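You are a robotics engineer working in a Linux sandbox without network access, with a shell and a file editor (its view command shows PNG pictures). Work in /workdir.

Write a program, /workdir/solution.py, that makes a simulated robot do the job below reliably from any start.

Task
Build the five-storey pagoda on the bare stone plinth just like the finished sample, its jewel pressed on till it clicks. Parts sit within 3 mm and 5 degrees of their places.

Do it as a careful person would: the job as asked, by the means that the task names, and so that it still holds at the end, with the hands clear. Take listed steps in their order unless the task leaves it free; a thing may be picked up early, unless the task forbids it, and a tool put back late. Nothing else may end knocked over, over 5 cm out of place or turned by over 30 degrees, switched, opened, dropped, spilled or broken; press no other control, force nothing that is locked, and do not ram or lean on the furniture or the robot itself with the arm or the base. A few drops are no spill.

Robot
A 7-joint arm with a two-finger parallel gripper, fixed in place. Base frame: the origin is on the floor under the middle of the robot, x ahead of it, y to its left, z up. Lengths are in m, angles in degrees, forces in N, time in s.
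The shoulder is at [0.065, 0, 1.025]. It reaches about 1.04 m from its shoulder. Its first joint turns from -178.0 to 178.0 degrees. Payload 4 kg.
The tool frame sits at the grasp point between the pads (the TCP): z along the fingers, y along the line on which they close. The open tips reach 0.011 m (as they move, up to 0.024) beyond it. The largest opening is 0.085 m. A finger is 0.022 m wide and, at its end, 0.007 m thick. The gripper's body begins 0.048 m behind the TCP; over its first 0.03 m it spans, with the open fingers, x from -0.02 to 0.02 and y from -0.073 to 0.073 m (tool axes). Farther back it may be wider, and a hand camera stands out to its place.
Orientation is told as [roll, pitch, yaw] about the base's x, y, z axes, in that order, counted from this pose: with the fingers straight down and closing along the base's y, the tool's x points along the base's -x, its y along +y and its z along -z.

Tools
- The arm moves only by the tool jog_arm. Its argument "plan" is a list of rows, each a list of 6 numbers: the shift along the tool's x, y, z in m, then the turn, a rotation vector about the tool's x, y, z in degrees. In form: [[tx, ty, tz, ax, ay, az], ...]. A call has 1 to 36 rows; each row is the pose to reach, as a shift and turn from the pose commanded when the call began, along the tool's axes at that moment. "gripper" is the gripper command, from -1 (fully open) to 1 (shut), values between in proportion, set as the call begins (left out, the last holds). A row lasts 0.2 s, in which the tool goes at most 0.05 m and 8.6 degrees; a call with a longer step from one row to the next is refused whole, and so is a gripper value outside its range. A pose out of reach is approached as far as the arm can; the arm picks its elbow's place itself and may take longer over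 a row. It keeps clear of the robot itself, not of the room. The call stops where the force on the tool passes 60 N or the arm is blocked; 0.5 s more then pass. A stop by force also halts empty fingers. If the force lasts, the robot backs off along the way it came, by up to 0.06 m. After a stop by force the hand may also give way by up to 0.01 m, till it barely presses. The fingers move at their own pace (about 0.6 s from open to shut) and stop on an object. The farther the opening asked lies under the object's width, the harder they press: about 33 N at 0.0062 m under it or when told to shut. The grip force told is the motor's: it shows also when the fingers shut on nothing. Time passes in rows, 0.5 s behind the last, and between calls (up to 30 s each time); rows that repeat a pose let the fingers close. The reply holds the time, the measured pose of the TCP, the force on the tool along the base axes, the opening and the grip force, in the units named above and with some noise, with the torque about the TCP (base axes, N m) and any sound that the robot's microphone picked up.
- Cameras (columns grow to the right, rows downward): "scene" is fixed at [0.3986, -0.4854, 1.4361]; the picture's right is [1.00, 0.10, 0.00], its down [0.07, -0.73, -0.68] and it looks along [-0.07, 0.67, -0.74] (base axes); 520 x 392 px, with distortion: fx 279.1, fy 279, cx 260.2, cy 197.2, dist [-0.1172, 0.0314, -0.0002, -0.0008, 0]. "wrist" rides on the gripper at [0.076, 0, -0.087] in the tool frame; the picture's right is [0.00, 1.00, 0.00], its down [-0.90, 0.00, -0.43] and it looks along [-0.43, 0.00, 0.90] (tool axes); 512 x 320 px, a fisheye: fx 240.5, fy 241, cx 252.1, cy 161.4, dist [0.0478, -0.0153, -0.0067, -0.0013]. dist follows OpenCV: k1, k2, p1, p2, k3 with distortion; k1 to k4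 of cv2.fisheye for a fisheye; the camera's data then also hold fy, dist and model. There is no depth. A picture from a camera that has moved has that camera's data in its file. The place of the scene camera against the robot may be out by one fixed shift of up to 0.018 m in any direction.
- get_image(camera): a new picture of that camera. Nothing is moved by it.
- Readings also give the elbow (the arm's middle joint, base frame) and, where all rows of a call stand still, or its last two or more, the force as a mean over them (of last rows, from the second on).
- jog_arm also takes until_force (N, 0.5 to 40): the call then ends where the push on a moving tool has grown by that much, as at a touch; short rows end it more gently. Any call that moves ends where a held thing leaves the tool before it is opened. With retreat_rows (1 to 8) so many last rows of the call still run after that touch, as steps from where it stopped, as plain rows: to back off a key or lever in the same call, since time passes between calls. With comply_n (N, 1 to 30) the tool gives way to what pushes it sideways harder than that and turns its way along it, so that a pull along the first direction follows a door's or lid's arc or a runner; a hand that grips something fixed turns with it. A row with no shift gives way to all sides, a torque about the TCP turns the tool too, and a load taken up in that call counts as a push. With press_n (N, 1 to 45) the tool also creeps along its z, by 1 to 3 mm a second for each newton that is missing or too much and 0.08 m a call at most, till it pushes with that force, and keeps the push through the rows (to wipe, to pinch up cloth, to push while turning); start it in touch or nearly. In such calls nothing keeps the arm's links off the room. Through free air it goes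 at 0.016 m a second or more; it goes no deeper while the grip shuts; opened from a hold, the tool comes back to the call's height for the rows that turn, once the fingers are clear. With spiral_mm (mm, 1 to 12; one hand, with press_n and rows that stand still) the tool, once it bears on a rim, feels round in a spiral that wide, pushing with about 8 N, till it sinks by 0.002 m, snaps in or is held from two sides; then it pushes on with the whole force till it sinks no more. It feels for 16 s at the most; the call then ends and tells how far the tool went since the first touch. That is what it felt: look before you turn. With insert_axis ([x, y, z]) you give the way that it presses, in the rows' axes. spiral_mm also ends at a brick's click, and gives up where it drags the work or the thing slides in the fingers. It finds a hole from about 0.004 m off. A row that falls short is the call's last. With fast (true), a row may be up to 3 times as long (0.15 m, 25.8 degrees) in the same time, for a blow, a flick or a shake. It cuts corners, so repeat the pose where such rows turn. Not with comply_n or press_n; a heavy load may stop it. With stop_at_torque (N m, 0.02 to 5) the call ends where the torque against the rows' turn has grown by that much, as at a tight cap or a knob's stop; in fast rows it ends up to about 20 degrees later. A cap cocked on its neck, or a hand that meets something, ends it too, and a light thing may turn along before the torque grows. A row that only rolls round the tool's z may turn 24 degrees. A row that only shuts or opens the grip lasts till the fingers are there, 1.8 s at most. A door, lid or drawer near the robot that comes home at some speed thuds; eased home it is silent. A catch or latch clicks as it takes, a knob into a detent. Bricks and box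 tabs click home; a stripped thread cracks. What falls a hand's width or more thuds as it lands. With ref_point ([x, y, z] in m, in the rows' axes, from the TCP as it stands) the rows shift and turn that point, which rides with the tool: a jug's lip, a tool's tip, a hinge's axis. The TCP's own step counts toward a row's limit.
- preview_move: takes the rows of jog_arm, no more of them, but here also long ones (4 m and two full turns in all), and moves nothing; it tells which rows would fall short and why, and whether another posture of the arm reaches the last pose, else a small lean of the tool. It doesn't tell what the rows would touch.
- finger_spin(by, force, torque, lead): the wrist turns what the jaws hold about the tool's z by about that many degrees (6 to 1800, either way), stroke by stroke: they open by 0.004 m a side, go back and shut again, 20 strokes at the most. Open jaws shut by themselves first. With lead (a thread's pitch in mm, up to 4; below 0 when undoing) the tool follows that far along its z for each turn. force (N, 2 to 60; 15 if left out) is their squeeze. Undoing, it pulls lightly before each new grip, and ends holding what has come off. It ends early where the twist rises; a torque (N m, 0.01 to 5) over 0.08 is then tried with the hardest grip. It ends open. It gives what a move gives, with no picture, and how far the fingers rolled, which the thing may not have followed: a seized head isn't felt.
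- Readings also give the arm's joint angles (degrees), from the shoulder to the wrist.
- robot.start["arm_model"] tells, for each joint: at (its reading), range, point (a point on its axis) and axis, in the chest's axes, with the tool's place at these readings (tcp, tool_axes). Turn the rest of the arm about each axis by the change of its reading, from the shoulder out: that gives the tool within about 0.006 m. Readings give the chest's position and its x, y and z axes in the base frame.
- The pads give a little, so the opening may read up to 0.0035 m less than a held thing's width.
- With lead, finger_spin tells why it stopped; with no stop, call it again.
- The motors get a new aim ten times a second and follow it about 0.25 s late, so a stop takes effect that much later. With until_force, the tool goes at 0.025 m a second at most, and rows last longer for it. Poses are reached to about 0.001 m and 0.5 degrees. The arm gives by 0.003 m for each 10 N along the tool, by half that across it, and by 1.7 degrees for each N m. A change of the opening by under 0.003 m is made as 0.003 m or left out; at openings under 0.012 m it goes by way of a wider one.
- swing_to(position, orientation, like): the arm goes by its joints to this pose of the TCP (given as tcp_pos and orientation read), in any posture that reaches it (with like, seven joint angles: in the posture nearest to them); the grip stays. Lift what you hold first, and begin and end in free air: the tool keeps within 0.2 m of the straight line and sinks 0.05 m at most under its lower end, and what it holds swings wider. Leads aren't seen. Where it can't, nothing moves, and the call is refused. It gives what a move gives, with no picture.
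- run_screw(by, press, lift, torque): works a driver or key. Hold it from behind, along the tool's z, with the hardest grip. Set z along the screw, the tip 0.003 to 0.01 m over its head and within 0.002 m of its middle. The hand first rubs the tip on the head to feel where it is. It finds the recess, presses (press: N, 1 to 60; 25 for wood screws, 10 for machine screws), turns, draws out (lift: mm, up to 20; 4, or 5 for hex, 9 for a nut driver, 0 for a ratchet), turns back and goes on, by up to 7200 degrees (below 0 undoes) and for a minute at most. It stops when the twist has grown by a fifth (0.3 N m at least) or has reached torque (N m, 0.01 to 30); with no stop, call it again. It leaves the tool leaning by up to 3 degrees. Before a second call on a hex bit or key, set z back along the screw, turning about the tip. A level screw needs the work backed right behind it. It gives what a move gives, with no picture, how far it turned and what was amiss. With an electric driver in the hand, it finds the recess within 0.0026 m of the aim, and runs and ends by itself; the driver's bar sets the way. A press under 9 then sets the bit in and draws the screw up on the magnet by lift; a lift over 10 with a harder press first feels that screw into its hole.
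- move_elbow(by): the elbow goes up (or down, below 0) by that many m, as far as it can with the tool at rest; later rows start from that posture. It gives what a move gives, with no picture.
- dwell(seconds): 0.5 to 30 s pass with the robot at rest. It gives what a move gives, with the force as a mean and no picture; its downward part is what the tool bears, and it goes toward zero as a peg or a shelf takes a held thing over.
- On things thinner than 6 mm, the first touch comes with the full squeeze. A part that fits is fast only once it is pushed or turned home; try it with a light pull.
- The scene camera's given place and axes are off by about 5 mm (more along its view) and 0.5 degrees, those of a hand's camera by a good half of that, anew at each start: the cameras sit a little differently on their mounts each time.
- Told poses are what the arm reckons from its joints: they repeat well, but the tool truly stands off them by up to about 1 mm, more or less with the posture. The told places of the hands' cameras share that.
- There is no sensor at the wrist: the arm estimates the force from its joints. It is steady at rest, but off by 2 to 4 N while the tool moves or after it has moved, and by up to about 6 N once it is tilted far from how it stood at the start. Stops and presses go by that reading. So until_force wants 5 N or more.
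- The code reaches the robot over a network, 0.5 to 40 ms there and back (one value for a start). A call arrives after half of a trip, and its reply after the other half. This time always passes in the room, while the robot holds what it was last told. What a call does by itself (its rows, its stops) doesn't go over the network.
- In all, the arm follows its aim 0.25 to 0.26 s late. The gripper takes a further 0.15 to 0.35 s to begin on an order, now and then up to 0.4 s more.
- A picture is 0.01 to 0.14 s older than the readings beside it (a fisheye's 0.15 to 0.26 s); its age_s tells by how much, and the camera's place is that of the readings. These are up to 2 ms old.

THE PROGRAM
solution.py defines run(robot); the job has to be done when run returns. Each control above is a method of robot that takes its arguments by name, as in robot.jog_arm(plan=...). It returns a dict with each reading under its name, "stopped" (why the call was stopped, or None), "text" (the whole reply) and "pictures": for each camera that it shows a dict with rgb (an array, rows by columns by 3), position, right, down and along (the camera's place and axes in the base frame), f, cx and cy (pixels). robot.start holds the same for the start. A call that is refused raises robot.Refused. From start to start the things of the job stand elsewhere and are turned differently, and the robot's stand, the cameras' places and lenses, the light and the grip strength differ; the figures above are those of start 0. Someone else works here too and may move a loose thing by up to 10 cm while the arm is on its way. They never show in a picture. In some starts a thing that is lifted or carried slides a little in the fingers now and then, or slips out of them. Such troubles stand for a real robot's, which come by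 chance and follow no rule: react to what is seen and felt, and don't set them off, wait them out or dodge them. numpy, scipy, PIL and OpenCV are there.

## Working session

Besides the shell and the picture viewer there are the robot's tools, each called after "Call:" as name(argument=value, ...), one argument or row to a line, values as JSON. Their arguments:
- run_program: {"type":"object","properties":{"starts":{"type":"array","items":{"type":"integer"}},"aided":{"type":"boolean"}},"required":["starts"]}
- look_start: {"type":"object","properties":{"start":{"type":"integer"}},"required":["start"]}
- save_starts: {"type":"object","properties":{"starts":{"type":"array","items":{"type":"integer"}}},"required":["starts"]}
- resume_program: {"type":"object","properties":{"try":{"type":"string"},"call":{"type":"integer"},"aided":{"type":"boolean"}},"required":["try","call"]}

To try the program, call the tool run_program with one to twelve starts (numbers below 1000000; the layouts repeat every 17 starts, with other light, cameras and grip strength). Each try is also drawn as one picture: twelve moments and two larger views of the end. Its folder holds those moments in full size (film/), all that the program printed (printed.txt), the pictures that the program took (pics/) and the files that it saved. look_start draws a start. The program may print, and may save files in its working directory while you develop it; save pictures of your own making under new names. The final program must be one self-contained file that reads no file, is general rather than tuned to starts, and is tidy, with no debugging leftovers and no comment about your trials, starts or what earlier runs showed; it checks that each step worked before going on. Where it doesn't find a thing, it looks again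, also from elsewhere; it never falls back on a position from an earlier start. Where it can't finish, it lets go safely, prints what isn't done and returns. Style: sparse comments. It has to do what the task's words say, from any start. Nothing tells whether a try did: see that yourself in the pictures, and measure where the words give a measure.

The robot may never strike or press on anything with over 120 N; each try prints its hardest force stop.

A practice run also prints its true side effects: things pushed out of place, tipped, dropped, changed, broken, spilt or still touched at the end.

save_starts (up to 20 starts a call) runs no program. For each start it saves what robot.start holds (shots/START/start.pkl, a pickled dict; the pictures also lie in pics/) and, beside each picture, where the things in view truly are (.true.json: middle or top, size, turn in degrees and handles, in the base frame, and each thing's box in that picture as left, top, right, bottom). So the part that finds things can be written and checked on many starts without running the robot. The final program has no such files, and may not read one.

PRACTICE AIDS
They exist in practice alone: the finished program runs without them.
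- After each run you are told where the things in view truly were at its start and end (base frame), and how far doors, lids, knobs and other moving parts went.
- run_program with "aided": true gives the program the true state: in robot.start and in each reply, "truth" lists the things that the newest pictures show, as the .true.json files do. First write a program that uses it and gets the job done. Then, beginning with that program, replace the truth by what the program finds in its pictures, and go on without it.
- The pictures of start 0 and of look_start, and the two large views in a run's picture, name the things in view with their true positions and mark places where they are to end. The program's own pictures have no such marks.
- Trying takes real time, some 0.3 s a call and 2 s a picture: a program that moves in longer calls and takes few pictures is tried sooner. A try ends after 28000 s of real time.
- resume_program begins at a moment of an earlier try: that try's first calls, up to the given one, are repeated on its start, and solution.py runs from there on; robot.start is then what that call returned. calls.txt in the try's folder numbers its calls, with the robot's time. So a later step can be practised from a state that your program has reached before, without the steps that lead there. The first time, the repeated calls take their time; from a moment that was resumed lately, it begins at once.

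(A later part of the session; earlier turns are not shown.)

```bash
cd /workdir && cat dev/p3a_hand.py dev/p3b_arm.py dev/p4_space.py
```

```text
# ---------------------------------------------------------------- the hand

FINGERS_DOWN = np.diag([-1.0, 1.0, -1.0])
FULL_OPENING = 0.085


def tip_reach(opening):
    """How far the tips stand beyond the TCP: the fingers swing on links."""
    link = 0.05715
    return 0.024 - link * (1 - np.sqrt(1 - (opening / 2 / link - 0.103) ** 2))


def hand_solids(tool, opening):
    """Convex solids around the fingers, their links and the palm."""
    half, tip = opening / 2 / MM, tip_reach(opening) / MM
    solids = [[(x, y, z) for x in (-39, 39) for y in (-45, 45) for z in (-73, -66)]]
    for side in (1, -1):
        for rings in (((12, half - 0.7, half + 8.5, tip + 1), (12, half - 0.7, half + 10, tip - 40)),
                      ((15, half + 5, half + 18, tip - 32), (21, half + 3, half + 33, tip - 56)),
                      ((21, half - 3, half + 33, tip - 45), (21, 4, half / 2 + 50, -66))):
            solids.append([(s * x, side * y, z) for x, y0, y1, z in rings for s in (1, -1) for y in (y0, y1)])
    return [apply(tool, np.array(solid, float) * MM) for solid in solids]


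def tool_frame(reading):
    turn = Rotation.from_euler("xyz", reading["orientation"], degrees=True).as_matrix()
    return frame(reading["tcp_pos"], turn @ FINGERS_DOWN)


def hand_spheres(opening):
    """Rows of x, y, z, radius in the tool frame: fingers, links, palm, wrist and camera."""
    half, tip = opening / 2 / MM, tip_reach(opening) / MM
    spheres = [(0, 0, -z, 48) for z in (110, 145, 185, 225, 265, 310)] + [(72, 0, -105, 34)]
    for side in (1, -1):
        spheres += [(x, side * (half + 4), tip - z, 4.5) for x in (-7, 7) for z in (5, 15, 28)]
        spheres += [(0, side * (half + 16), tip - 50, 20), (0, side * (half / 2 + 28), -62, 24)]
    return np.array(spheres) * MM


# ---------------------------------------------------------------- the arm

SHOULDER = np.array([0.063, 0.0, 1.025])
UPPER_ARM, FOREARM, WRIST = 0.4208, 0.3143, 0.3095


def unit(vectors):
    return vectors / (np.linalg.norm(vectors, axis=-1, keepdims=True) + 1e-12)


def angle_between(a, b):
    return np.degrees(np.arccos(np.clip((unit(a) * unit(b)).sum(axis=-1), -1, 1)))


def azimuth(points):
    return np.degrees(np.arctan2(points[..., 1], points[..., 0] - SHOULDER[0]))


def hand_at(position, facing, tilt):
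    """A tool pose. The camera stands out toward `facing`, and the fingers tilt that way."""
    return tools_of(np.r_[position, 0, tilt, facing][None])[0]


def tools_of(stances):
    tools = np.tile(np.eye(4), (len(stances), 1, 1))
    turns = Rotation.from_euler("xyz", stances[:, 3:] - [0, 0, 180], degrees=True)
    tools[:, :3, :3], tools[:, :3, 3] = turns.as_matrix() @ FINGERS_DOWN, stances[:, :3]
    return tools


def stance_of(tool):
    """Position, roll, tilt and facing; the facing is wound so that the last joint stays in its range."""
    roll, tilt, yaw = Rotation.from_matrix(tool[:3, :3] @ FINGERS_DOWN).as_euler("xyz", degrees=True)
    outward = azimuth(tool[:3, 3])
    return np.r_[tool[:3, 3], roll, tilt, outward + wrap(yaw + 180 - outward)]


def shifted(T, shift):
    return frame(shift) @ T


def steps_between(start, end, step, turn):
    return max(np.linalg.norm(end[:3] - start[:3]) / step, np.linalg.norm(end[3:] - start[3:]) / turn)


def between(stances, step, turn):
    """Evenly spaced stances along straight legs, without the first."""
    legs = [np.linspace(a, b, int(steps_between(a, b, step, turn)) + 2)[1:] for a, b in zip(stances, stances[1:])]
    return np.concatenate(legs)


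def posture(tools):
    """Wrists, elbows, and the ease of each pose: 1 is easy, below 0 out of reach. The elbow leans with the hand."""
    fingers = tools[:, :3, 2]
    wrist = tools[:, :3, 3] - WRIST * fingers
    span, out = np.linalg.norm(wrist - SHOULDER, axis=1), unit(wrist - SHOULDER)
    along = np.minimum((UPPER_ARM ** 2 - FOREARM ** 2 + span ** 2) / (2 * span), UPPER_ARM)[:, None]
    aside = unit(np.cross(np.cross(fingers, out), out))
    elbow = SHOULDER + out * along + aside * np.sqrt(UPPER_ARM ** 2 - along ** 2)
    bend = angle_between(fingers, out) - angle_between(wrist - elbow, out)
    roll = np.abs(wrap(np.degrees(np.arctan2(tools[:, 1, 0], tools[:, 0, 0])) - azimuth(wrist)))
    margins = ((0.724 - span) / 0.04, (span - 0.28) / 0.05, (110 - bend) / 12, (bend - 4) / 20,
               (150 - roll) / 50, (aside[:, 2] - 0.1) / 0.4)
    return wrist, elbow, np.minimum(np.min(margins, axis=0), 1)


class Arm:
    def __init__(self, robot):
        self.robot, self.reading = robot, robot.start
        self.dropped = False    # whether a thing has left the fingers since they last shut or opened
        self.clicked = False

    @property
    def tool(self):
        return tool_frame(self.reading)

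    @property
    def opening(self):
        return float(np.clip(self.reading["opening"], 0, FULL_OPENING))

    @property
    def tangled(self):
        """Whether the wrist has flipped over."""
        *_, twist, bend, _ = self.reading["joint angles"]
        return bend < 0 or abs(twist) > 120

    def jog(self, tools, **options):
        """Runs one row for each pose and tells why the call stopped early, if it did."""
        steps = np.linalg.inv(self.tool) @ np.array(tools)
        turns = Rotation.from_matrix(steps[:, :3, :3]).as_rotvec(degrees=True)
        self.reading = self.robot.jog_arm(plan=np.c_[steps[:, :3, 3], turns].tolist(), **options)
        self.dropped |= "left the tool" in (self.reading["stopped"] or "")
        self.clicked |= any(sound in str(self.reading.get("heard")) for sound in ("snap", "click"))
        return self.reading["stopped"]

    def grip(self, opening):
        self.jog([self.tool] * 4, gripper=1 - 2 * min(opening, FULL_OPENING) / FULL_OPENING)
        self.dropped = False

    def follow(self, stances, step=0.03, turn=6.5):
        """Goes along straight legs, slowing at the end. Tells whether it got there."""
        path = between([stance_of(self.tool), *stances], step, turn)
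        before = path[-2] if len(path) > 1 else stance_of(self.tool)
        slowing = [path[-1] + (before - path[-1]) * share for share in (0.4, 0.1, 0, 0)]
        path = np.concatenate([path[:-1], slowing])
        for rows in np.array_split(path, len(path) // 26 + 1):
            stopped = self.jog(tools_of(between([stance_of(self.tool), *rows], 0.04, 8)))
            if stopped or steps_between(stance_of(self.tool), rows[-1], 0.02, 8) > 1:
                return False
        return steps_between(stance_of(self.tool), path[-1], 0.006, 3) < 1

    def sweep(self, tool):
        """Goes round the shoulder to a pose at the same height and distance."""
        here, there = stance_of(self.tool), stance_of(tool)
        arc = np.linspace(here, there, 8)[1:]
        radius = np.linalg.norm((there[:3] - SHOULDER)[:2])
        arc[:, :2] = SHOULDER[:2] + unit(arc[:, :2] - SHOULDER[:2]) * radius
        self.follow(arc)

    def unwind(self, tool):
        """Goes to a pose in free air and takes the posture with the elbow up."""
        *position, roll, tilt, facing = stance_of(tool).tolist()
        try:
            self.reading = self.robot.swing_to(position=position, orientation=[roll, tilt, wrap(facing - 180)],
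                                               like=[facing, 10, 0, 100, 0, 55, 0])
        except self.robot.Refused:
            self.follow([stance_of(tool)])

    def feel(self, tool, force, step):
        """Goes straight to a pose, or till it is stopped twice at one place. Tells whether it was."""
        stop = None
        for _ in range(10):
            path = between([stance_of(self.tool), stance_of(tool)], step, 3)
            if not self.jog(tools_of(path[:36]), until_force=force):
                if len(path) <= 36:
                    return False
            elif self.dropped or self.clicked or stop is not None and np.linalg.norm(self.tool[:3, 3] - stop) < 1.2 * MM:
                break
            else:
                stop = self.tool[:3, 3]
        return True

    def press(self, forces):
        """Pushes straight down from a touch, harder each time, till something clicks."""
        touch = self.tool
        for force in forces:
            if not self.clicked and not self.dropped and (touch - self.tool)[2, 3] < 0.003:
                path = between([stance_of(self.tool), stance_of(shifted(touch, -UP * (0.003 + 0.0003 * force)))], 0.0007, 3)
                self.jog(tools_of(path[:36]), until_force=force)
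                report(self, "press %d" % force, touch)  # DBG


# ---------------------------------------------------------------- free space

def load_spheres(part, hold):
    """Spheres in the tool frame around the underside and the top of a part that is held at `hold`."""
    radius = max(part.half / 4, 6 * MM)
    marks = np.linspace(-1, 1, 5 if part.half > 0.02 else 2) * (part.half - radius / 2)
    centres = np.array([(x, y, radius) for x in marks for y in marks] + [(0, 0, part.height - radius)])
    return np.c_[apply(hold, centres), np.full(len(centres), radius)]


class Space:
    """What the arm has to keep clear of: parts, tall things on the table, and the scene camera."""

    def __init__(self, table, floor, ground, overhead, placed):
        self.table, self.floor, self.ground, self.overhead = table, floor, ground, overhead
        boxes = [(9, 9, 1, 0, 0, 0, 0)]
        for part, T in placed:
            base = footing(part, T)
            for _, vertices in posed(part, np.linalg.inv(base) @ T):
                low, high = vertices.min(axis=0), vertices.max(axis=0)
                boxes.append((*apply(base, (low + high) / 2)[:2], *base[:2, 0], *(high - low)[:2] / 2, base[2, 3] + high[2]))
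        self.boxes = np.array(boxes, np.float32).T

    def beside(self, points):
        """The squared level distances of points from each box."""
        x, y, cos, sin, half_x, half_y, _ = self.boxes
        dx, dy = points[..., :1] - x, points[..., 1:2] - y
        return (np.maximum(np.abs(dx * cos + dy * sin) - half_x, 0) ** 2
                + np.maximum(np.abs(dy * cos - dx * sin) - half_y, 0) ** 2)

    def clutter(self, points, radius):
        """0 over bare mat with room for a part of this radius, up to 1 over other things, 2 off the table."""
        scatter = 0.012 + 0.08 * np.maximum(points[..., 2] - self.table, 0)
        room = np.minimum(np.sqrt(self.beside(points).min(axis=-1)), self.ground.lookup(self.ground.room, points))
        overhang = radius / 2 + 2 * scatter - self.ground.inset(points)
        return np.clip((radius + scatter - room) / (2 * scatter), 0, 1) + np.clip(overhang / 0.025, 0, 2)

    def lane(self, start, goal, radius):
        """Places between two stances that lead over the bare mat as far as possible."""
        cells = self.ground.cells[::4, ::4].reshape(-1, 3)
        detour = sum(np.linalg.norm(cells[:, :2] - end[:2], axis=1) for end in (start, goal))
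        usable = ((self.ground.inset(cells) > 0.02) & (self.ground.lookup(self.ground.room, cells) > 0.07)
                  & (detour < np.linalg.norm((goal - start)[:2]) + 0.15))
        nodes = np.r_[[start[:3], goal[:3]], cells[usable]] * [1, 1, 0]
        lengths = np.linalg.norm(nodes[:, None] - nodes, axis=-1)
        clutter = self.clutter(nodes, radius)
        weights = lengths * (1 + 3 * (clutter[:, None] + clutter)) * np.where(lengths < 0.046, 1, 100)
        previous = dijkstra(weights + 1e-9, indices=1, return_predecessors=True)[1]
        path = [0]
        while path[-1] != 1:
            path.append(previous[path[-1]])
        return cv2.approxPolyDP(np.float32(nodes[path, None, :2]), 0.007, False)[:, 0]

    def gaps(self, tools, spheres):
        """The least distance from anything, for each tool pose."""
        wrist, elbow, _ = posture(tools)
        forearm = wrist[:, None] + (elbow - wrist)[:, None] * np.linspace(0.2, 1, 5)[:, None]
        centres = np.concatenate([spheres[:, :3] @ tools[:, :3, :3].transpose(0, 2, 1) + tools[:, None, :3, 3],
                                  forearm], axis=1).astype(np.float32)
        gap = np.sqrt((self.beside(centres) + np.maximum(centres[..., 2:] - self.boxes[6], 0) ** 2).min(axis=-1))
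        gap = np.minimum(gap, self.ground.distance(centres, self.table))
        gap = np.minimum(gap, np.linalg.norm(centres - self.overhead, axis=-1) - 0.06)
        radii = np.r_[spheres[:, 3], [0.06] * 5]
        return (np.minimum(gap, centres[..., 2] - self.floor + 0.014 * (radii < 0.015)) - radii).min(axis=1)

    def cost(self, tools, spheres, margin=0.015):
        """For each pose: 0 if it is easy and clear, over 100 if it is out of reach or touches something."""
        tools = np.array(tools)
        gap, ease = self.gaps(tools, spheres), posture(tools)[2]
        return (4 * np.maximum(1 - gap / margin, 0) ** 2 + 100 * (gap < 0)
                + 2 * (1 - ease) ** 2 + 300 * (ease < 0))

    def ways(self, start, goal, lane):
        """Ways between two stances: straight, over the top, drawn toward the robot, or along a lane."""
        def inward(stance, pull, height):
            return np.r_[stance[:2] - heading(azimuth(stance))[:2] * pull, max(stance[2], height), stance[3:]]

        yield [start, goal]
        for height in self.table + np.array([0.04, 0.07, 0.09, 0.11, 0.15, 0.2, 0.26, 0.32, 0.38, 0.42]):
            for pulls in ((0, 0), (0, 0.07), (0.07, 0), (0.07, 0.07), (0, 0.14), (0.14, 0), (0.14, 0.14), (0.22, 0.22)):
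                first, last = inward(start, pulls[0], height), inward(goal, pulls[1], height)
                yield [start, first, last, goal]
                if max(start[4], goal[4]) > 30:
                    steep = [np.r_[end[:4], min(end[4], 10), end[5]] for end in (first, last)]
                    yield [start, first, *steep, last, goal]
                if abs(first[2] - last[2]) > 0.03:
                    low, high = (first, last) if first[2] < last[2] else (last, first)
                    yield [start, first, np.r_[low[:2], high[2], low[3:]], last, goal]
            if lane is not None:
                run = np.r_[0, np.cumsum(np.linalg.norm(np.diff(lane, axis=0), axis=1) + 1e-6)]
                level = max(height, min(start[2], goal[2]))
                for turned_by in (1, 0.5):
                    angles = start[3:] + np.outer(np.minimum(run / run[-1] / turned_by, 1), (goal - start)[3:])
                    yield [start, *np.c_[lane, np.full(len(lane), level), angles], goal]

    def route(self, start, goal, spheres, load_radius=None):
        """The corners of a short, clear way between two stances. A load goes low and over the bare mat."""
        def effort(way):
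            length = sum(steps_between(a, b, 0.1, 60) for a, b in zip(way, way[1:]))
            if load_radius is None:
                return length
            path = between(way, 0.02, 12)
            return length + (0.6 * self.clutter(path, load_radius) + path[:, 2] - self.table).sum()

        ways = list(self.ways(start, goal, None if load_radius is None else self.lane(start, goal, load_radius)))
        efforts = [effort(way) for way in ways]
        ends = self.cost(tools_of(np.array([start, goal])), spheres, 0.03)
        best, least = None, min(efforts) + 70
        for k in np.argsort(efforts):
            if efforts[k] > least:
                break
            path = between(ways[k], 0.012, 6)
            near = [np.exp(-(np.linalg.norm(path[:, :3] - end[:3], axis=1) / 0.04) ** 4) for end in (start, goal)]
            costs = np.maximum(self.cost(tools_of(path), spheres, 0.03) - ends @ near, 0)
            total = efforts[k] + costs.max() + 0.2 * costs.sum()
            if total < least:
                best, least = ways[k], total
        if best is None:
            raise Setback("no clear way for the arm")
        if load_radius is not None: print("   carry", len(best), "z %.3f" % (best[1][2] - self.table), "clutter %.1f/%d" % (self.clutter(between(best, 0.02, 12), load_radius).sum(), len(between(best, 0.02, 12))))  # DBG
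        return best[1:]
```

```bash
cd /workdir && cat dev/p5_find.py dev/p6_bench.py; cat dev/dbg.py dev/lib.py dev/pics.py dev/resume.py dev/build.py
```

```text
# ---------------------------------------------------------------- finding things

class Ground:
    """A map of the table top: the bare mat, its borders, and where tall things stand."""
    CELL, HALF, TALL = 0.005, 1.2, 0.34

    def __init__(self, views, table):
        marks = np.arange(-self.HALF, self.HALF, self.CELL)
        self.cells = np.stack(np.meshgrid(marks, marks, [table], indexing="ij"), axis=-1)[:, :, 0]
        self.bare, self.seen = np.zeros((2, len(marks), len(marks)), bool)
        for view in views:
            pixels = view.project(self.cells)
            shown = view.inside(pixels) & (np.linalg.norm(self.cells - view.eye, axis=-1) < 2 * (view.eye[2] - table))
            u, v = np.round(pixels[shown]).astype(int).T
            self.bare[shown] |= view.mat[v, u]
            self.seen[shown] |= ~view.covered()[v, u]
        labels = ndimage.label(grow(self.bare, 2))[0]
        if not labels.any():
            raise Trouble("the table was not seen")
        self.bare &= labels == 1 + np.bincount(labels.ravel())[1:].argmax()
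        points = self.cells[self.bare]
        angles = azimuth(points.mean(axis=0)) + np.arange(-45, 45, 0.25)
        depths = np.array([heading(angle) for angle in angles]) @ points.T
        self.facing = angles[np.argmin(depths.mean(axis=1) - np.percentile(depths, 2, axis=1))]
        self.out, self.across = heading(self.facing), heading(self.facing + 90)
        self.near = np.percentile(points @ self.out, 2) - 0.005
        self.ends = np.percentile(points @ self.across, [0.3, 99.7]) + [-0.003, 0.003]
        self.mark_tall([])

    def inset(self, points):
        """How far points lie inside the front and the ends of the mat."""
        side = points[..., :3] @ self.across
        return np.min([points[..., :3] @ self.out - self.near, side - self.ends[0], self.ends[1] - side], axis=0)

    def mark_tall(self, discs):
        """Takes for tall what hides the mat from the back on, but for these (place, radius) discs."""
        depth = self.cells @ self.out - self.near
        hidden = (self.inset(self.cells) > 0.015) & ~self.bare & (self.seen | (depth > 0.2))
        for place, radius in discs:
            hidden &= np.linalg.norm((self.cells - place)[..., :2], axis=-1) > radius
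        labels = ndimage.label(~grow(~hidden, 4))[0]
        tall = grow(np.isin(labels, labels[depth > 0.45]) & (labels > 0), 6) & hidden
        self.room = (ndimage.distance_transform_edt(~tall) - ndimage.distance_transform_edt(tall)) * self.CELL

    def lookup(self, layer, points):
        index = np.clip(np.round((points[..., :2] + self.HALF) / self.CELL).astype(int), 0, len(layer) - 1)
        return layer[index[..., 0], index[..., 1]]

    def distance(self, points, table):
        """From the tall things, which narrow a little as they rise."""
        height = points[..., 2] - table
        aside = np.maximum(self.lookup(self.room, points) + 0.09 * np.minimum(height, self.TALL), 0)
        return np.hypot(aside, np.maximum(height - self.TALL, 0))

    def open_share(self, place, radius):
        ring = place + np.array([heading(a) for a in range(0, 360, 10)]) * radius
        return self.lookup(self.bare, ring)[self.inset(ring) > 0].mean()


@dataclass
class Spot:
    """A coloured patch on the table."""
    view: View
    mask: np.ndarray
    shown: np.ndarray   # where in the view it could have been made out
    colour: int
    place: np.ndarray
    doubt: float        # below 1 if it was seen whole and from near by
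    other_views: tuple = ()


def spots_in(views, ground, table, known):
    """The patches that no known part accounts for, each in its best view."""
    spots = []
    for view in views:
        below = view.on_level(view.pixels, table)
        blind = view.covered()
        shown = (ground.inset(below) > 0.006) & ~blind & ~grow(view.paint([(1, solid) for solid in known]), 3)
        free = shown.copy()
        for colour in (RED, GREEN, WARM):
            patches = ndimage.binary_fill_holes(~grow(~grow((view.colour == colour) & free, 1), 1))
            labels, count = ndimage.label(patches)
            for label in np.flatnonzero(np.bincount(labels.ravel())[1:] > 25) + 1:
                mask = labels == label
                place = view.on_level(view.pixels[mask].mean(axis=0), table + 0.018)
                distance = np.linalg.norm(place - view.eye)
                size = np.sqrt(mask.sum()) * distance / view.focus[0]
                if not 0.009 < size < 0.13 or np.linalg.norm(place - SHOULDER) > 1.05 or ground.inset(place) < 0.008:
                    continue
                if colour == RED:
                    mask = cv2.fillConvexPoly(np.uint8(mask), cv2.convexHull(np.int32(view.pixels[mask])), 1) > 0
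                free &= ~grow(mask, 1)
                cut = 0.8 * (grow(mask, 2) & blind).any() + 0.2 * (grow(mask, 2) & ~shown).any()
                if max(ground.open_share(place, radius) for radius in (0.03, 0.05, 0.09)) > 0.4:
                    doubt = distance ** 2 / (view.eye[2] - table) / 0.36 + cut
                    spots.append(Spot(view, mask, shown, colour, place, doubt))
    best = []
    for spot in sorted(spots, key=lambda spot: spot.doubt):
        if not any(other.view is not spot.view and covers(other, spot) for other in best):
            best.append(spot)
    return best


def covers(better, spot):
    """Whether a spot is only another sight of a better one."""
    points = spot.view.on_level(spot.view.pixels[spot.mask], spot.place[2])
    pixels = better.view.project(points)
    u, v = np.clip(np.round(pixels).astype(int), 0, better.view.size - 1).T
    return np.linalg.norm(better.place - spot.place) < 0.02 or grow(better.mask, 3)[v, u].mean() > 0.3


def shape_of(view, part, T):
    return view.paint([(COLOUR[material] != NEUTRAL, solid) for material, solid in posed(part, T)]) > 0


def filled_share(view, part, T, others):
    """How much of a part's shape shows colour; 1 if the shape is mostly hidden."""
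    shape = shape_of(view, part, T)
    shown = shape & ~view.covered(others)
    return (view.colour[shown] != NEUTRAL).mean() if shown.sum() > 0.5 * shape.sum() else 1.0


def overlap(a, b):
    return (a & b).sum() / max((a | b).sum(), 1)


def slack(part, shift, turn, rise=0.01):
    """How far an upright part may be off, in mm and degrees."""
    return spread(shift, shift, rise, 0.01, 0.01, turn if part.square else 0.01)


def fit_on_table(views, part, T, shift, reaches):
    """Slides and turns a part on the table, whichever way up it is."""
    base = footing(part, T)
    rest = np.linalg.inv(base) @ T
    sigma = spread(shift, shift, 0.5, 0.01, 0.01, 3 * shift) if 45 < lean_of(T) < 135 else slack(part, shift, 2 * shift)
    found = fit(views, posed(part, rest), base, sigma, reaches)
    return Fit(found.pose @ rest, found.quality, found.sought)


def match(spot, part, table, rest):
    """How well a part that rests in this way explains a spot, from 0 to 1, and its pose."""
    view = spot.view

    def shape(T):
        return shape_of(view, part, T) & spot.shown

    def centred(yaw):
        T = upright([*spot.place[:2], table], yaw) @ rest
        for _ in range(4):
            pixels = view.pixels[shape(T)]
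            step = spot.place - view.on_level(pixels.mean(axis=0), spot.place[2]) if len(pixels) else np.zeros(3)
            T = shifted(T, step)
            if np.linalg.norm(step) < 0.002:
                break
        return T

    colour = next(COLOUR[material] for material, _ in part.layers if COLOUR[material] != NEUTRAL)
    if colour != spot.colour or not 0.45 < shape(centred(0)).sum() / spot.mask.sum() < 1.9:
        return 0, None
    on_side = 45 < lean_of(rest) < 135
    yaws = range(0, 360 if on_side else 90 if part.square else 1, 15)
    best = max(yaws, key=lambda yaw: overlap(shape(centred(yaw)), spot.mask))
    fits = [fit_on_table([view, *spot.other_views], part, centred(yaw), 5, (4, 3, 2.5, 2))
            for yaw in ((best, best + 180) if on_side else (best,))]
    found = max(fits, key=lambda found: found.quality)
    score = (found.quality + overlap(shape(found.pose), spot.mask)) / 2
    if colour == WARM and (np.percentile(view.yellow[spot.mask], 70) > 0.62) != (part.layers[-1][0] == "gold"):
        score *= 0.7
    if spot.other_views: print("   match", part.name, "%.2f q %.2f" % (score, found.quality), "lean %.0f" % lean_of(rest), show(footing(part, found.pose)))  # DBG
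    return score - lean_of(rest) / 6000, found.pose


def identify(spots, parts, table):
    """The poses of the parts that were found among the spots. Spots with a second view may be fallen parts."""
    if not spots or not parts:
        return {}
    matches = [[max((match(spot, part, table, rest) for rest in [np.eye(4)] + part.fallen() * bool(spot.other_views)),
                    key=lambda result: result[0]) for part in parts] for spot in spots]
    scores = np.array([[score for score, _ in row] for row in matches])
    pairs = zip(*linear_sum_assignment(np.maximum(scores - 0.5, 0), maximize=True))
    return {parts[k]: matches[i][k][1] for i, k in pairs if scores[i, k] > 0.55}


def calibrate(views, poses, table):
    """Finds how the camera sits on the hand, and the table's height, from many sights of the square parts."""
    parts = [part for part in poses if part.kind in ("plinth", "roof", "storey")]
    sights = [(i, k) for i, view in enumerate(views) for k, part in enumerate(parts)
              if np.linalg.norm(poses[part][:3, 3] - view.eye) < 0.3]
    sigma = np.r_[spread(3, 3, 3, 0.4, 0.4, 0.4), 0.01, [0.01, 0.01, 0.1] * len(parts), [0.3 * MM] * 3 * len(views)]

    def pose(x, i, k):
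        dx, dy, turn = x[7 + 3 * k:10 + 3 * k]
        sway = x[7 + 3 * len(parts):].reshape(-1, 3)[i]
        T = poses[parts[k]]
        return upright(np.r_[T[:2, 3] + [dx, dy], table + x[6]] + sway, yaw_of(T) + np.degrees(turn))

    def misfit(x):
        for view in views:
            view.remount(x[:6])
        return np.concatenate([e.misfit(pose(x, i, k)) for e, (i, k) in zip(edges, sights)]) * 0.4

    x = np.zeros(len(sigma))
    for reach in (9, 6, 4, 2.5, 2):
        for view in views:
            view.remount(x[:6])
        edges = [Edges(views[i], parts[k].layers, pose(x, i, k), reach, (), views[i].covered()) for i, k in sights]
        x = settle(misfit, x, sigma, reach / 10)
    print("calib", x[:7] * 1000, "rms", np.median(np.abs(misfit(x))) / 0.4, len(sights), "sway", x[7 + 3 * len(parts):].std() * 1000)  # DBG
    return x[:6], table + x[6]


# ---------------------------------------------------------------- the workbench

def near_any(place, others):
    return any(np.linalg.norm(place - other) < 0.03 for other in others)


@dataclass
class Load:
    """A part in the fingers."""
    part: Part
    width: float
    origin: np.ndarray          # the tool's pose when it was taken
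    hold: np.ndarray            # its pose in the tool frame
    sight: np.ndarray = None    # the same, as the camera makes it out
    quality: float = 0          # of that sight


class Bench:
    """Knows where everything is, keeps that up to date, and moves the arm clear of it."""

    def __init__(self, robot):
        self.robot, self.arm = robot, Arm(robot)
        self.scene = robot.start["pictures"]["scene"]
        self.table, self.mount = TABLE_GUESS, np.zeros(6)
        self.tint = self.ground = None
        self.surveyed = False
        self.poses = {}         # of the parts that stand on the table or on the tower
        self.built = []
        self.load = None
        self.hint = None        # where a lost part is likely to be
        self.strays = []        # places of patches that are no part
        self.tower_views = []   # taken since the last part went on
        self.tower_in_doubt = False

    def space(self, without=()):
        all_known = len(self.poses) + (self.load is not None) == len(KIT)
        floor = self.table + (0.002 if all_known else 0.085)
        placed = [(part, T) for part, T in self.poses.items() if part not in without]
        return Space(self.table, floor, self.ground, np.array(self.scene["position"]), placed)

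    def spheres(self):
        hand = hand_spheres(self.arm.opening)
        return hand if self.load is None else np.r_[hand, load_spheres(self.load.part, self.load.hold)]

    def layers(self, parts):
        return [layer for part in parts if part in self.poses for layer in posed(part, self.poses[part])]

    def solids(self, parts):
        return [solid for _, solid in self.layers(parts)]

    def holding(self):
        return self.load is not None and not self.arm.dropped and self.arm.opening > self.load.width - 0.004

    def check_grip(self):
        if self.load is not None and not self.holding():
            raise Setback(f"the {self.load.part.name} slipped out")

    def move(self, way, step=0.03):
        arrived = self.arm.follow(way, step)
        print("   go", np.array(way[-1]), len(way), self.arm.reading["joint angles"], self.arm.reading["stopped"] or "")  # DBG
        self.check_grip()
        if not arrived:
            raise Setback("the arm did not arrive")

    def go(self, tool):
        radius = None if self.load is None else 1.1 * self.load.part.half
        self.move(self.space().route(stance_of(self.arm.tool), stance_of(tool), self.spheres(), radius))

    def picture(self):
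        return self.robot.get_image(camera="wrist")["pictures"]["wrist"], hand_solids(self.arm.tool, self.arm.opening)

    def look(self):
        picture, hand = self.picture()
        return View(picture, self.tint, self.mount, hand)

    def look_at(self, place, standoff=0.1, turn=0, tilt=5):
        """Takes a picture of a place from an easy, clear pose near the one asked for."""
        tools, wishes = [], []
        for swing, slope, extra in product(range(-120, 121, 20), range(0, 51, 10), (0, 0.03, 0.07, 0.13, 0.2)):
            tool = hand_at(place, azimuth(place) + swing, slope)
            tools.append(tool @ frame([-0.015, 0, -standoff - extra]))
            wishes.append(abs(swing - turn) / 80 + abs(slope - tilt) / 25 + extra / 0.04)
        costs = self.space().cost(tools, self.spheres(), 0.03) + wishes
        if costs.min() > 100:
            raise Setback("no clear viewpoint")
        self.go(tools[costs.argmin()])
        view = self.look()
        if standoff <= 0.1:
            view.aim = place
        return view

    def find_table(self):
        """Turns to the table and gives the first views of it."""
        def overview(facing):
            return hand_at(SHOULDER + heading(facing) * 0.45 + UP * 0.03, facing, 25)

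        arm, along = self.arm, np.array(self.scene["along"])
        facing = azimuth(arm.tool[:3, 3])
        arm.follow([stance_of(shifted(arm.tool, UP * max(0, 1.06 - arm.tool[2, 3])))])
        arm.grip(FULL_OPENING)
        arm.unwind(overview(facing))
        aim = azimuth(self.scene["position"] + along * (self.table - self.scene["position"][2]) / along[2])
        for turn in (0, 40, -40, 80, -80):
            arm.sweep(overview(aim + turn))
            picture, hand = self.picture()
            self.tint = mat_tint([picture["rgb"]])
            if self.tint is not None:
                views = [View(picture, self.tint, self.mount, hand)]
                facing = Ground(views, self.table).facing
                for side in (0, -25, 25):
                    arm.sweep(overview(facing + side))
                    views.append(self.look())
                return views
        raise Trouble("the table was not found")

    def survey(self):
        wide = self.find_table()
        self.ground = Ground(wide, self.table)
        self.ground.mark_tall([(spot.place, 0.05) for spot in spots_in(wide, self.ground, self.table, [])])
        views = list(wide)
        self.sort_out(views)
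        self.search(PLINTH)
        plinth = self.poses[PLINTH][:3, 3] + UP * 0.02
        for turn, tilt in ((90, 0), (40, 30), (-40, 30), (-90, 0)):
            with suppress(Setback):
                views.append(self.look_at(plinth, 0.09, turn, tilt))
        self.mount, self.table = calibrate(views[len(wide):], self.poses, self.table)
        for view in views:
            view.remount(self.mount)
        self.ground, self.poses = Ground(views, self.table), {}
        self.sort_out(views)
        self.ground.mark_tall([(T[:3, 3], part.radius) for part, T in self.poses.items()])
        for part in KIT:
            self.search(part)
        self.ground.mark_tall([(T[:3, 3], part.radius) for part, T in self.poses.items()])
        self.built, self.surveyed = [PLINTH], True

    def sort_out(self, views):
        """Looks closely at each patch that no known part accounts for, and notes which part it is."""
        visited = [view.aim for view in views if view.aim is not None]
        while True:
            spots = spots_in(views, self.ground, self.table, self.solids(KIT))
            unclear = [spot.place for spot in spots if spot.doubt > 1 and not near_any(spot.place, visited)]
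            if not unclear:
                break
            visited.append(min(unclear, key=lambda place: np.linalg.norm(place - self.arm.tool[:3, 3])))
            with suppress(Setback):
                views.append(self.look_at(visited[-1]))
        clear = [spot for spot in spots if spot.doubt < 1.4]
        if self.built and len(self.poses) > len(KIT) - 4:
            for spot in clear:
                with suppress(Setback):
                    spot.other_views = [self.look_at(spot.place, 0.07, turn, 0) for turn in (-50, 50)]
        found = identify(clear, [part for part in KIT if part not in self.poses], self.table)
        self.poses.update(found)
        print("  sorted", len(views), len(spots), len(clear), [p.name for p in found])  # DBG

    def search(self, part):
        """Looks for a part where it was lost, then all over the table from changing viewpoints."""
        ground = self.ground
        middle, front = ([ground.out * (ground.near + depth) + ground.across * side + UP * self.table
                          for side in np.linspace(ground.ends[0] + 0.18, ground.ends[1] - 0.18, count)]
                         for depth, count in ((0.13, 4), (-0.02, 6)))
        rounds = [([self.hint], 0.17, 0), ([self.hint], 0.15, 70)] if self.hint is not None else []
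        rounds += [(middle, 0.2, 0), (front[::-1], 0.14, 0), (middle, 0.16, 50), (middle[::-1], 0.16, -50)]
        for places, standoff, turn in rounds:
            if part in self.poses:
                return
            views = []
            for place in places:
                with suppress(Setback):
                    views.append(self.look_at(place, standoff, turn, 15))
                    self.forget_moved(views[-1])
            self.sort_out(views)
        if part not in self.poses:
            raise Trouble(f"the {part.name} was not found on the table")

    def forget_moved(self, view):
        """Strikes off the loose parts whose places are in plain view and empty."""
        for part in [part for part in self.poses if part not in self.built]:
            T = self.poses[part]
            if np.linalg.norm(T[:3, 3] - view.eye) > 0.4 or not view.inside(view.project(T[:3, 3]), 25):
                continue
            if filled_share(view, part, T, self.solids(other for other in KIT if other is not part)) < 0.35:
                print("  moved", part.name)  # DBG
                self.hint = self.poses.pop(part)[:3, 3]

    def check_surroundings(self, part, view):
        """Strikes off all loose parts if something new stands near this one."""
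        place = self.poses[part][:3, 3]
        for spot in spots_in([view], self.ground, self.table, self.solids(KIT)):
            print("  stray", spot.place, spot.mask.sum(), spot.doubt)  # DBG
            if np.linalg.norm(spot.place - place) < part.radius + 0.08 and not near_any(spot.place, self.strays):
                self.strays.append(spot.place)
                self.poses, self.hint = {known: self.poses[known] for known in self.built}, None
                raise Setback(f"something new stands near the {part.name}")


import pickle, sys, io, builtins
np.set_printoptions(precision=2, suppress=True, linewidth=200)
_TXT = []
def print(*a):
    s = ' '.join(str(x) for x in a); _TXT.append(s)
    if not s.startswith((' ', '==', '{')): builtins.print(s)
def show(T): return '%s %s' % (np.round(T[:3, 3] * 1000, 1), np.round(Rotation.from_matrix(T[:3, :3]).as_euler('xyz', degrees=True), 1))
def report(arm, tag, want=None):
    r = arm.reading
    err = '' if want is None else '%s %s' % ((np.array(r['tcp_pos']) - want[:3, 3]) * 1000, (stance_of(arm.tool) - stance_of(want))[3:])
    extra = {k: v for k, v in r.items() if k not in ('tcp_pos','orientation','contact_force','mean force','opening','gripper_force','stopped','text','t','pictures','truth','wrist_torque','joint angles','elbow','chest position','chest axes') and not k.startswith(('joints allow','stopped'))}
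    print('  ', tag, err, 'F', r['contact_force'], 'open', r['opening'], r['gripper_force'], (r['stopped'] or '')[:45], extra or '')
class Recorder:
    def __init__(s, robot): s.r = robot; s.start = robot.start; s.Refused = robot.Refused; s.last = robot.start; s.log = []; s.n = globals().get('CALL0', 0); s.snaps = {}
    def __getattr__(s, name):
        f = getattr(s.r, name)
        def call(**kw):
            r = f(**kw); s.n += 1
            if name == 'get_image':
                fr = sys._getframe(1); names = []
                while fr is not None and len(names) < 6: names.append(fr.f_code.co_name); fr = fr.f_back
                print('   pic', len(s.log), 'call', s.n)
                s.log.append(('/'.join(names[1:]), {'pictures': {'wrist': r['pictures']['wrist']}, 'truth': r.get('truth'), 'poses': {p.name: T.copy() for p, T in B[0].poses.items()}, 'built': len(B[0].built), 'load': B[0].load and (B[0].load.part.name, B[0].load.hold, B[0].load.sight, B[0].load.quality)}, {k: v for k, v in s.last.items() if k not in ('pictures', 'truth')}))
            elif 'tcp_pos' in r:
                s.last = r
                for l in r['text'].split('\n'):
                    if 'sound' in l or 'heard' in l: print('   SOUND', l)
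            return r
        return call
    def snapshot(s, b):
        g = {k: v for k, v in vars(b.ground).items() if k not in ('cells', 'room')}
        s.snaps[s.n] = pickle.dumps(dict(scene={k: v for k, v in b.scene.items() if k != 'rgb'}, tint=b.tint, mount=b.mount, table=b.table, ground=g, poses={p.name: T for p, T in b.poses.items()}, built=len(b.built), hint=b.hint))
        print('  snap', s.n)
    def save(s, b):
        pickle.dump(s.snaps, open('snaps.pkl', 'wb'))
        pickle.dump(s.log, open('log.pkl', 'wb')); open('trace.txt', 'w').write('\n'.join(_TXT) + '\n')
        pickle.dump(dict(tint=b.tint, mount=b.mount, table=b.table, poses={p.name: T for p, T in b.poses.items()}), open('state.pkl', 'wb'))
B = []
_init = Bench.__init__
def _new(self, robot): _init(self, robot); B.append(self)
Bench.__init__ = _new
import os,pickle,json,glob,sys,time
H=os.path.dirname(os.path.abspath(__file__))
for _f in sorted(glob.glob(H+'/p[0-9]*.py')): exec(compile(open(_f).read(),_f,'exec'))
sys.path.insert(0,H)
def show(T): return '%s %s' % (np.round(T[:3, 3] * 1000, 1), np.round(Rotation.from_matrix(T[:3, :3]).as_euler('xyz', degrees=True), 1))
from mont import mont
def truth(s):
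    T={}
    for c in('scene','wrist'):
        for t in json.load(open(f'{H}/../shots/{s%17}/pics/000_{c}.true.json'))['things']: T[t['name']]=t
    al={'pagoda plinth':'plinth','square spire foot':'spire foot','spire mast':'mast','spire jewel':'jewel'}
    return {al.get(k,k):v for k,v in T.items()}
BY={p.name:p for p in KIT}
def oldviews(f,mount=np.zeros(6),tint=None):
    L=pickle.load(open(f,'rb'))
    if tint is None: tint=mat_tint([r['pictures']['wrist']['rgb'] for t,r,l in L if t=='over'])
    return [(t,View(r['pictures']['wrist'],tint,mount,hand_solids(tool_frame(l),l['opening']))) for t,r,l in L]
def overlay(v,layers,T,half=50,sc=3,beneath=(),hidden=()):
    c=v.project(apply(T,np.concatenate([V for m,V in layers[-2:]])).mean(0)); u=np.clip(c.astype(int)-half,0,v.size-2*half)
    im=cv2.resize(np.clip(v.image[u[1]:u[1]+2*half,u[0]:u[0]+2*half,::-1],0,255).astype(np.uint8),None,fx=sc,fy=sc,interpolation=cv2.INTER_CUBIC)
    P=outline(v,[(m,apply(T,V)) for m,V in layers],beneath,v.covered(hidden))[0]
    for p in v.project(P): cv2.circle(im,tuple(int(q) for q in (p-u+0.5)*sc),0 if sc<4 else 1,(255,0,255),-1)
    return im
def logof(s):
    for d in ('007','008','006'):
        f=f'{H}/../runs/{d}_start{s}/log.pkl'
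        if os.path.exists(f): return f
np.set_printoptions(precision=2,suppress=True,linewidth=170)
def runviews(d):
    S=pickle.load(open(d+'/state.pkl','rb')); return S,oldviews(d+'/log.pkl',S['mount'],S['tint'])
def bgr(v): return np.clip(v.image[...,::-1],0,255).astype(np.uint8)
import sys; sys.path.insert(0,'dev')
from lib import *
L=pickle.load(open(sys.argv[1]+'/log.pkl','rb'))
idx=[i for a in sys.argv[4:] for i in (range(int(a.split('-')[0]),int(a.split('-')[1])+1) if '-' in a else [int(a)])]
ims=[]
for i in idx:
    if i>=len(L): break
    im=L[i][1]['pictures']['wrist']['rgb'][...,::-1].copy(); cv2.putText(im,str(i),(30,20),0,0.6,(255,0,255),2); ims.append(im)
mont(ims,'/tmp/m.png',int(sys.argv[2]),float(sys.argv[3]))
# usage: python dev/resume.py runs/X call [extra.py]  -> builds solution.py that goes on from that snapshot
import sys,pickle,zlib,base64,subprocess
S=pickle.load(open(sys.argv[1]+'/snaps.pkl','rb')); n=int(sys.argv[2])
open('/tmp/res.py','w').write('''import zlib,base64
CALL0=%d
_S=pickle.loads(zlib.decompress(base64.b64decode(%r)))
_init2=Bench.__init__
def _new2(self,robot):
    robot.start=dict(robot.start,pictures=dict(scene=_S['scene'])); _init2(self,robot)
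Bench.__init__=_new2
def _survey(self):
    by={p.name:p for p in KIT}
    self.tint,self.mount,self.table,self.hint=_S['tint'],_S['mount'],_S['table'],_S['hint']
    self.poses={by[k]:T for k,T in _S['poses'].items()}; self.built=KIT[:_S['built']]; self.surveyed=True
    g=self.ground=Ground.__new__(Ground); vars(g).update(_S['ground'])
    marks=np.arange(-g.HALF,g.HALF,g.CELL); g.cells=np.stack(np.meshgrid(marks,marks,[self.table],indexing="ij"),axis=-1)[:,:,0]
    g.mark_tall([(T[:3,3],p.radius) for p,T in self.poses.items()])
Bench.survey=_survey
'''%(n,base64.b64encode(zlib.compress(S[n])).decode()))
subprocess.run(['python','dev/build.py','/tmp/res.py']+sys.argv[3:])
import glob,sys,os
H=os.path.dirname(os.path.abspath(__file__))
src=''.join(open(f).read() for f in sorted(glob.glob(H+'/p[0-9]*.py')))
if 'final' in sys.argv: src=''.join(l for l in src.splitlines(True) if '# DBG' not in l)
else: src+='\n\n'+open(H+'/dbg.py').read()
for a in sys.argv[1:]:
    if a.endswith('.py'): src+='\n\n'+open(a).read()
compile(src,'solution','exec'); open(H+'/../solution.py','w').write(src); print(len(src.splitlines()),'lines')
```

```bash
cd /workdir && ls runs | tail -12; ls runs/023_start4; grep -n "flame" -A40 runs/023_start8/trace.txt | sed -n '/== flame/,$p' | cut -c1-230 | head -70
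```

```text
021_start1
021_start2
021_start3
022_start1
022_start2
022_start3
023_start2
023_start4
023_start5
023_start6
023_start7
023_start8
calls.txt
film
film.png
log.pkl
pics
printed.txt
snaps.pkl
solution.py
state.pkl
trace.txt
561:== flame ornament 708.3
562-  plan [  1.04   0.    63.31 359.95   0.04]
563-   go [ 0.29  0.26  0.83  0.    0.   63.31] 3 [36.6, 26.0, -16.5, 122.0, 13.1, 33.7, 0.9] 
564-   pic 123 call 412
565-  fit [285.5 261.7 728.7] [ 0.   0.  17.9] 0.91 0.94 33
566-   go [ 0.29  0.26  0.82 -0.    0.   62.86] 1 [37.4, 27.6, -15.4, 122.9, 13.9, 31.1, -0.3] 
567-   down [0.77 0.18 0.29] [ 0.1  -0.1  -0.06] F [0.2, -0.6, 0.3] open 0.0408 0.1  
568-   pic 124 call 417
569-  fit [285.7 261.7 728.7] [ 0.   0.  19.1] 0.77 0.95 56
570-   shut  F [0.2, -0.1, 0.5] open 0.0208 25.7  
571-   pic 125 call 419
572-  sight [-0.2 -0.2 -0.1] [-0.1  0.1 -0. ] 0.70 55
573-   go [ 0.29  0.26  0.78 -0.1   0.2  62.8 ] 1 [39.5, 32.6, -12.6, 124.7, 16.5, 24.1, -2.5] 
574-  station (150, np.float64(0.11), 0) 2.4
575-   carry 2 z 0.365 clutter 0.5/17
576-   go [ 0.38  0.36  1.09 -0.   -0.   -0.05] 1 [46.4, 24.4, -3.1, 66.5, 1.5, 89.3, -49.1] 
577-   pic 126 call 422
578-  hold slide -1.5 lean 0.0 0.57/0.70 5 0.0208
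579-  top [488.5 301.9 975.5] [ 0.6 -0.1 30.3] 0.80 40 was [488.6 301.7 975.6] [ 0.7  0.  30.3]
580-  top [488.6 301.7 975.4] [ 0.6 -0.1 30.3] 0.74 135 was [488.5 301.9 975.5] [ 0.6 -0.1 30.3]
581-   go [ 0.49  0.3   1.09 -0.   -0.   -0.05] 1 [34.2, 30.2, -1.1, 58.0, 0.3, 92.0, -35.3] 
582-   go [ 0.49  0.3   1.08 -0.   -0.   -0.05] 1 [34.4, 29.8, -1.1, 60.4, 0.6, 89.6, -35.5] 
583-   entry [-0.03  0.05  0.54] [-0.1   0.2  -0.15] F [1.7, -0.4, 1.2] open 0.0208 26.3  
584-   in [ 0.37 -0.35  1.16] [-0.2   0.   -0.15] F [-0.2, -0.6, 1.3] open 0.0208 25.6 stopped in row 3: the force on the tool chang 
585-   go [  0.47   0.31   1.09   0.     0.   -24.68] 1 [38.4, 28.8, 3.7, 60.0, -1.8, 91.3, -59.7] 
586-   pic 127 call 431
587-   go [ 0.48  0.29  1.09  0.    0.   75.32] 1 [25.1, 29.2, -17.1, 60.8, 8.6, 91.2, 35.1] 
588-   pic 128 call 433
589-  top [488.3 301.5 975.4] [ 0.7  0.  30.3] 0.55 80 was [488.6 301.7 975.4] [ 0.6 -0.1 30.3]
590-  own [ 488.7  301.4 1025.3] [ -0.1   0.1 -39.5] 0.77 47
591-  snap 433
592-== jewel 748.5
593-  plan [  0.72   0.     0.   389.95   0.04]
594-   go [0.42 0.18 0.83 0.   0.   0.  ] 3 [25.9, 29.8, -1.2, 112.4, 0.3, 38.1, -27.2] 
595-   pic 129 call 435
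596-  fit [416.4 183.  728.7] [0. 0. 0.] 0.95 0.92 41
597-   go [ 0.42  0.18  0.82 -0.   -0.    0.  ] 1 [26.7, 31.1, -0.5, 113.3, 1.0, 35.5, -28.0] 
598-   down [ 0.13  0.61 -0.06] [ 0.3  0.1 -0. ] F [1.4, 0.1, 0.7] open 0.0359 0.0  
599-   pic 130 call 440
600-  fit [416.3 183.  728.7] [ 0.  0. -0.] 0.93 0.96 65
601-   shut  F [1.3, 0.3, 0.9] open 0.0156 25.5  
```

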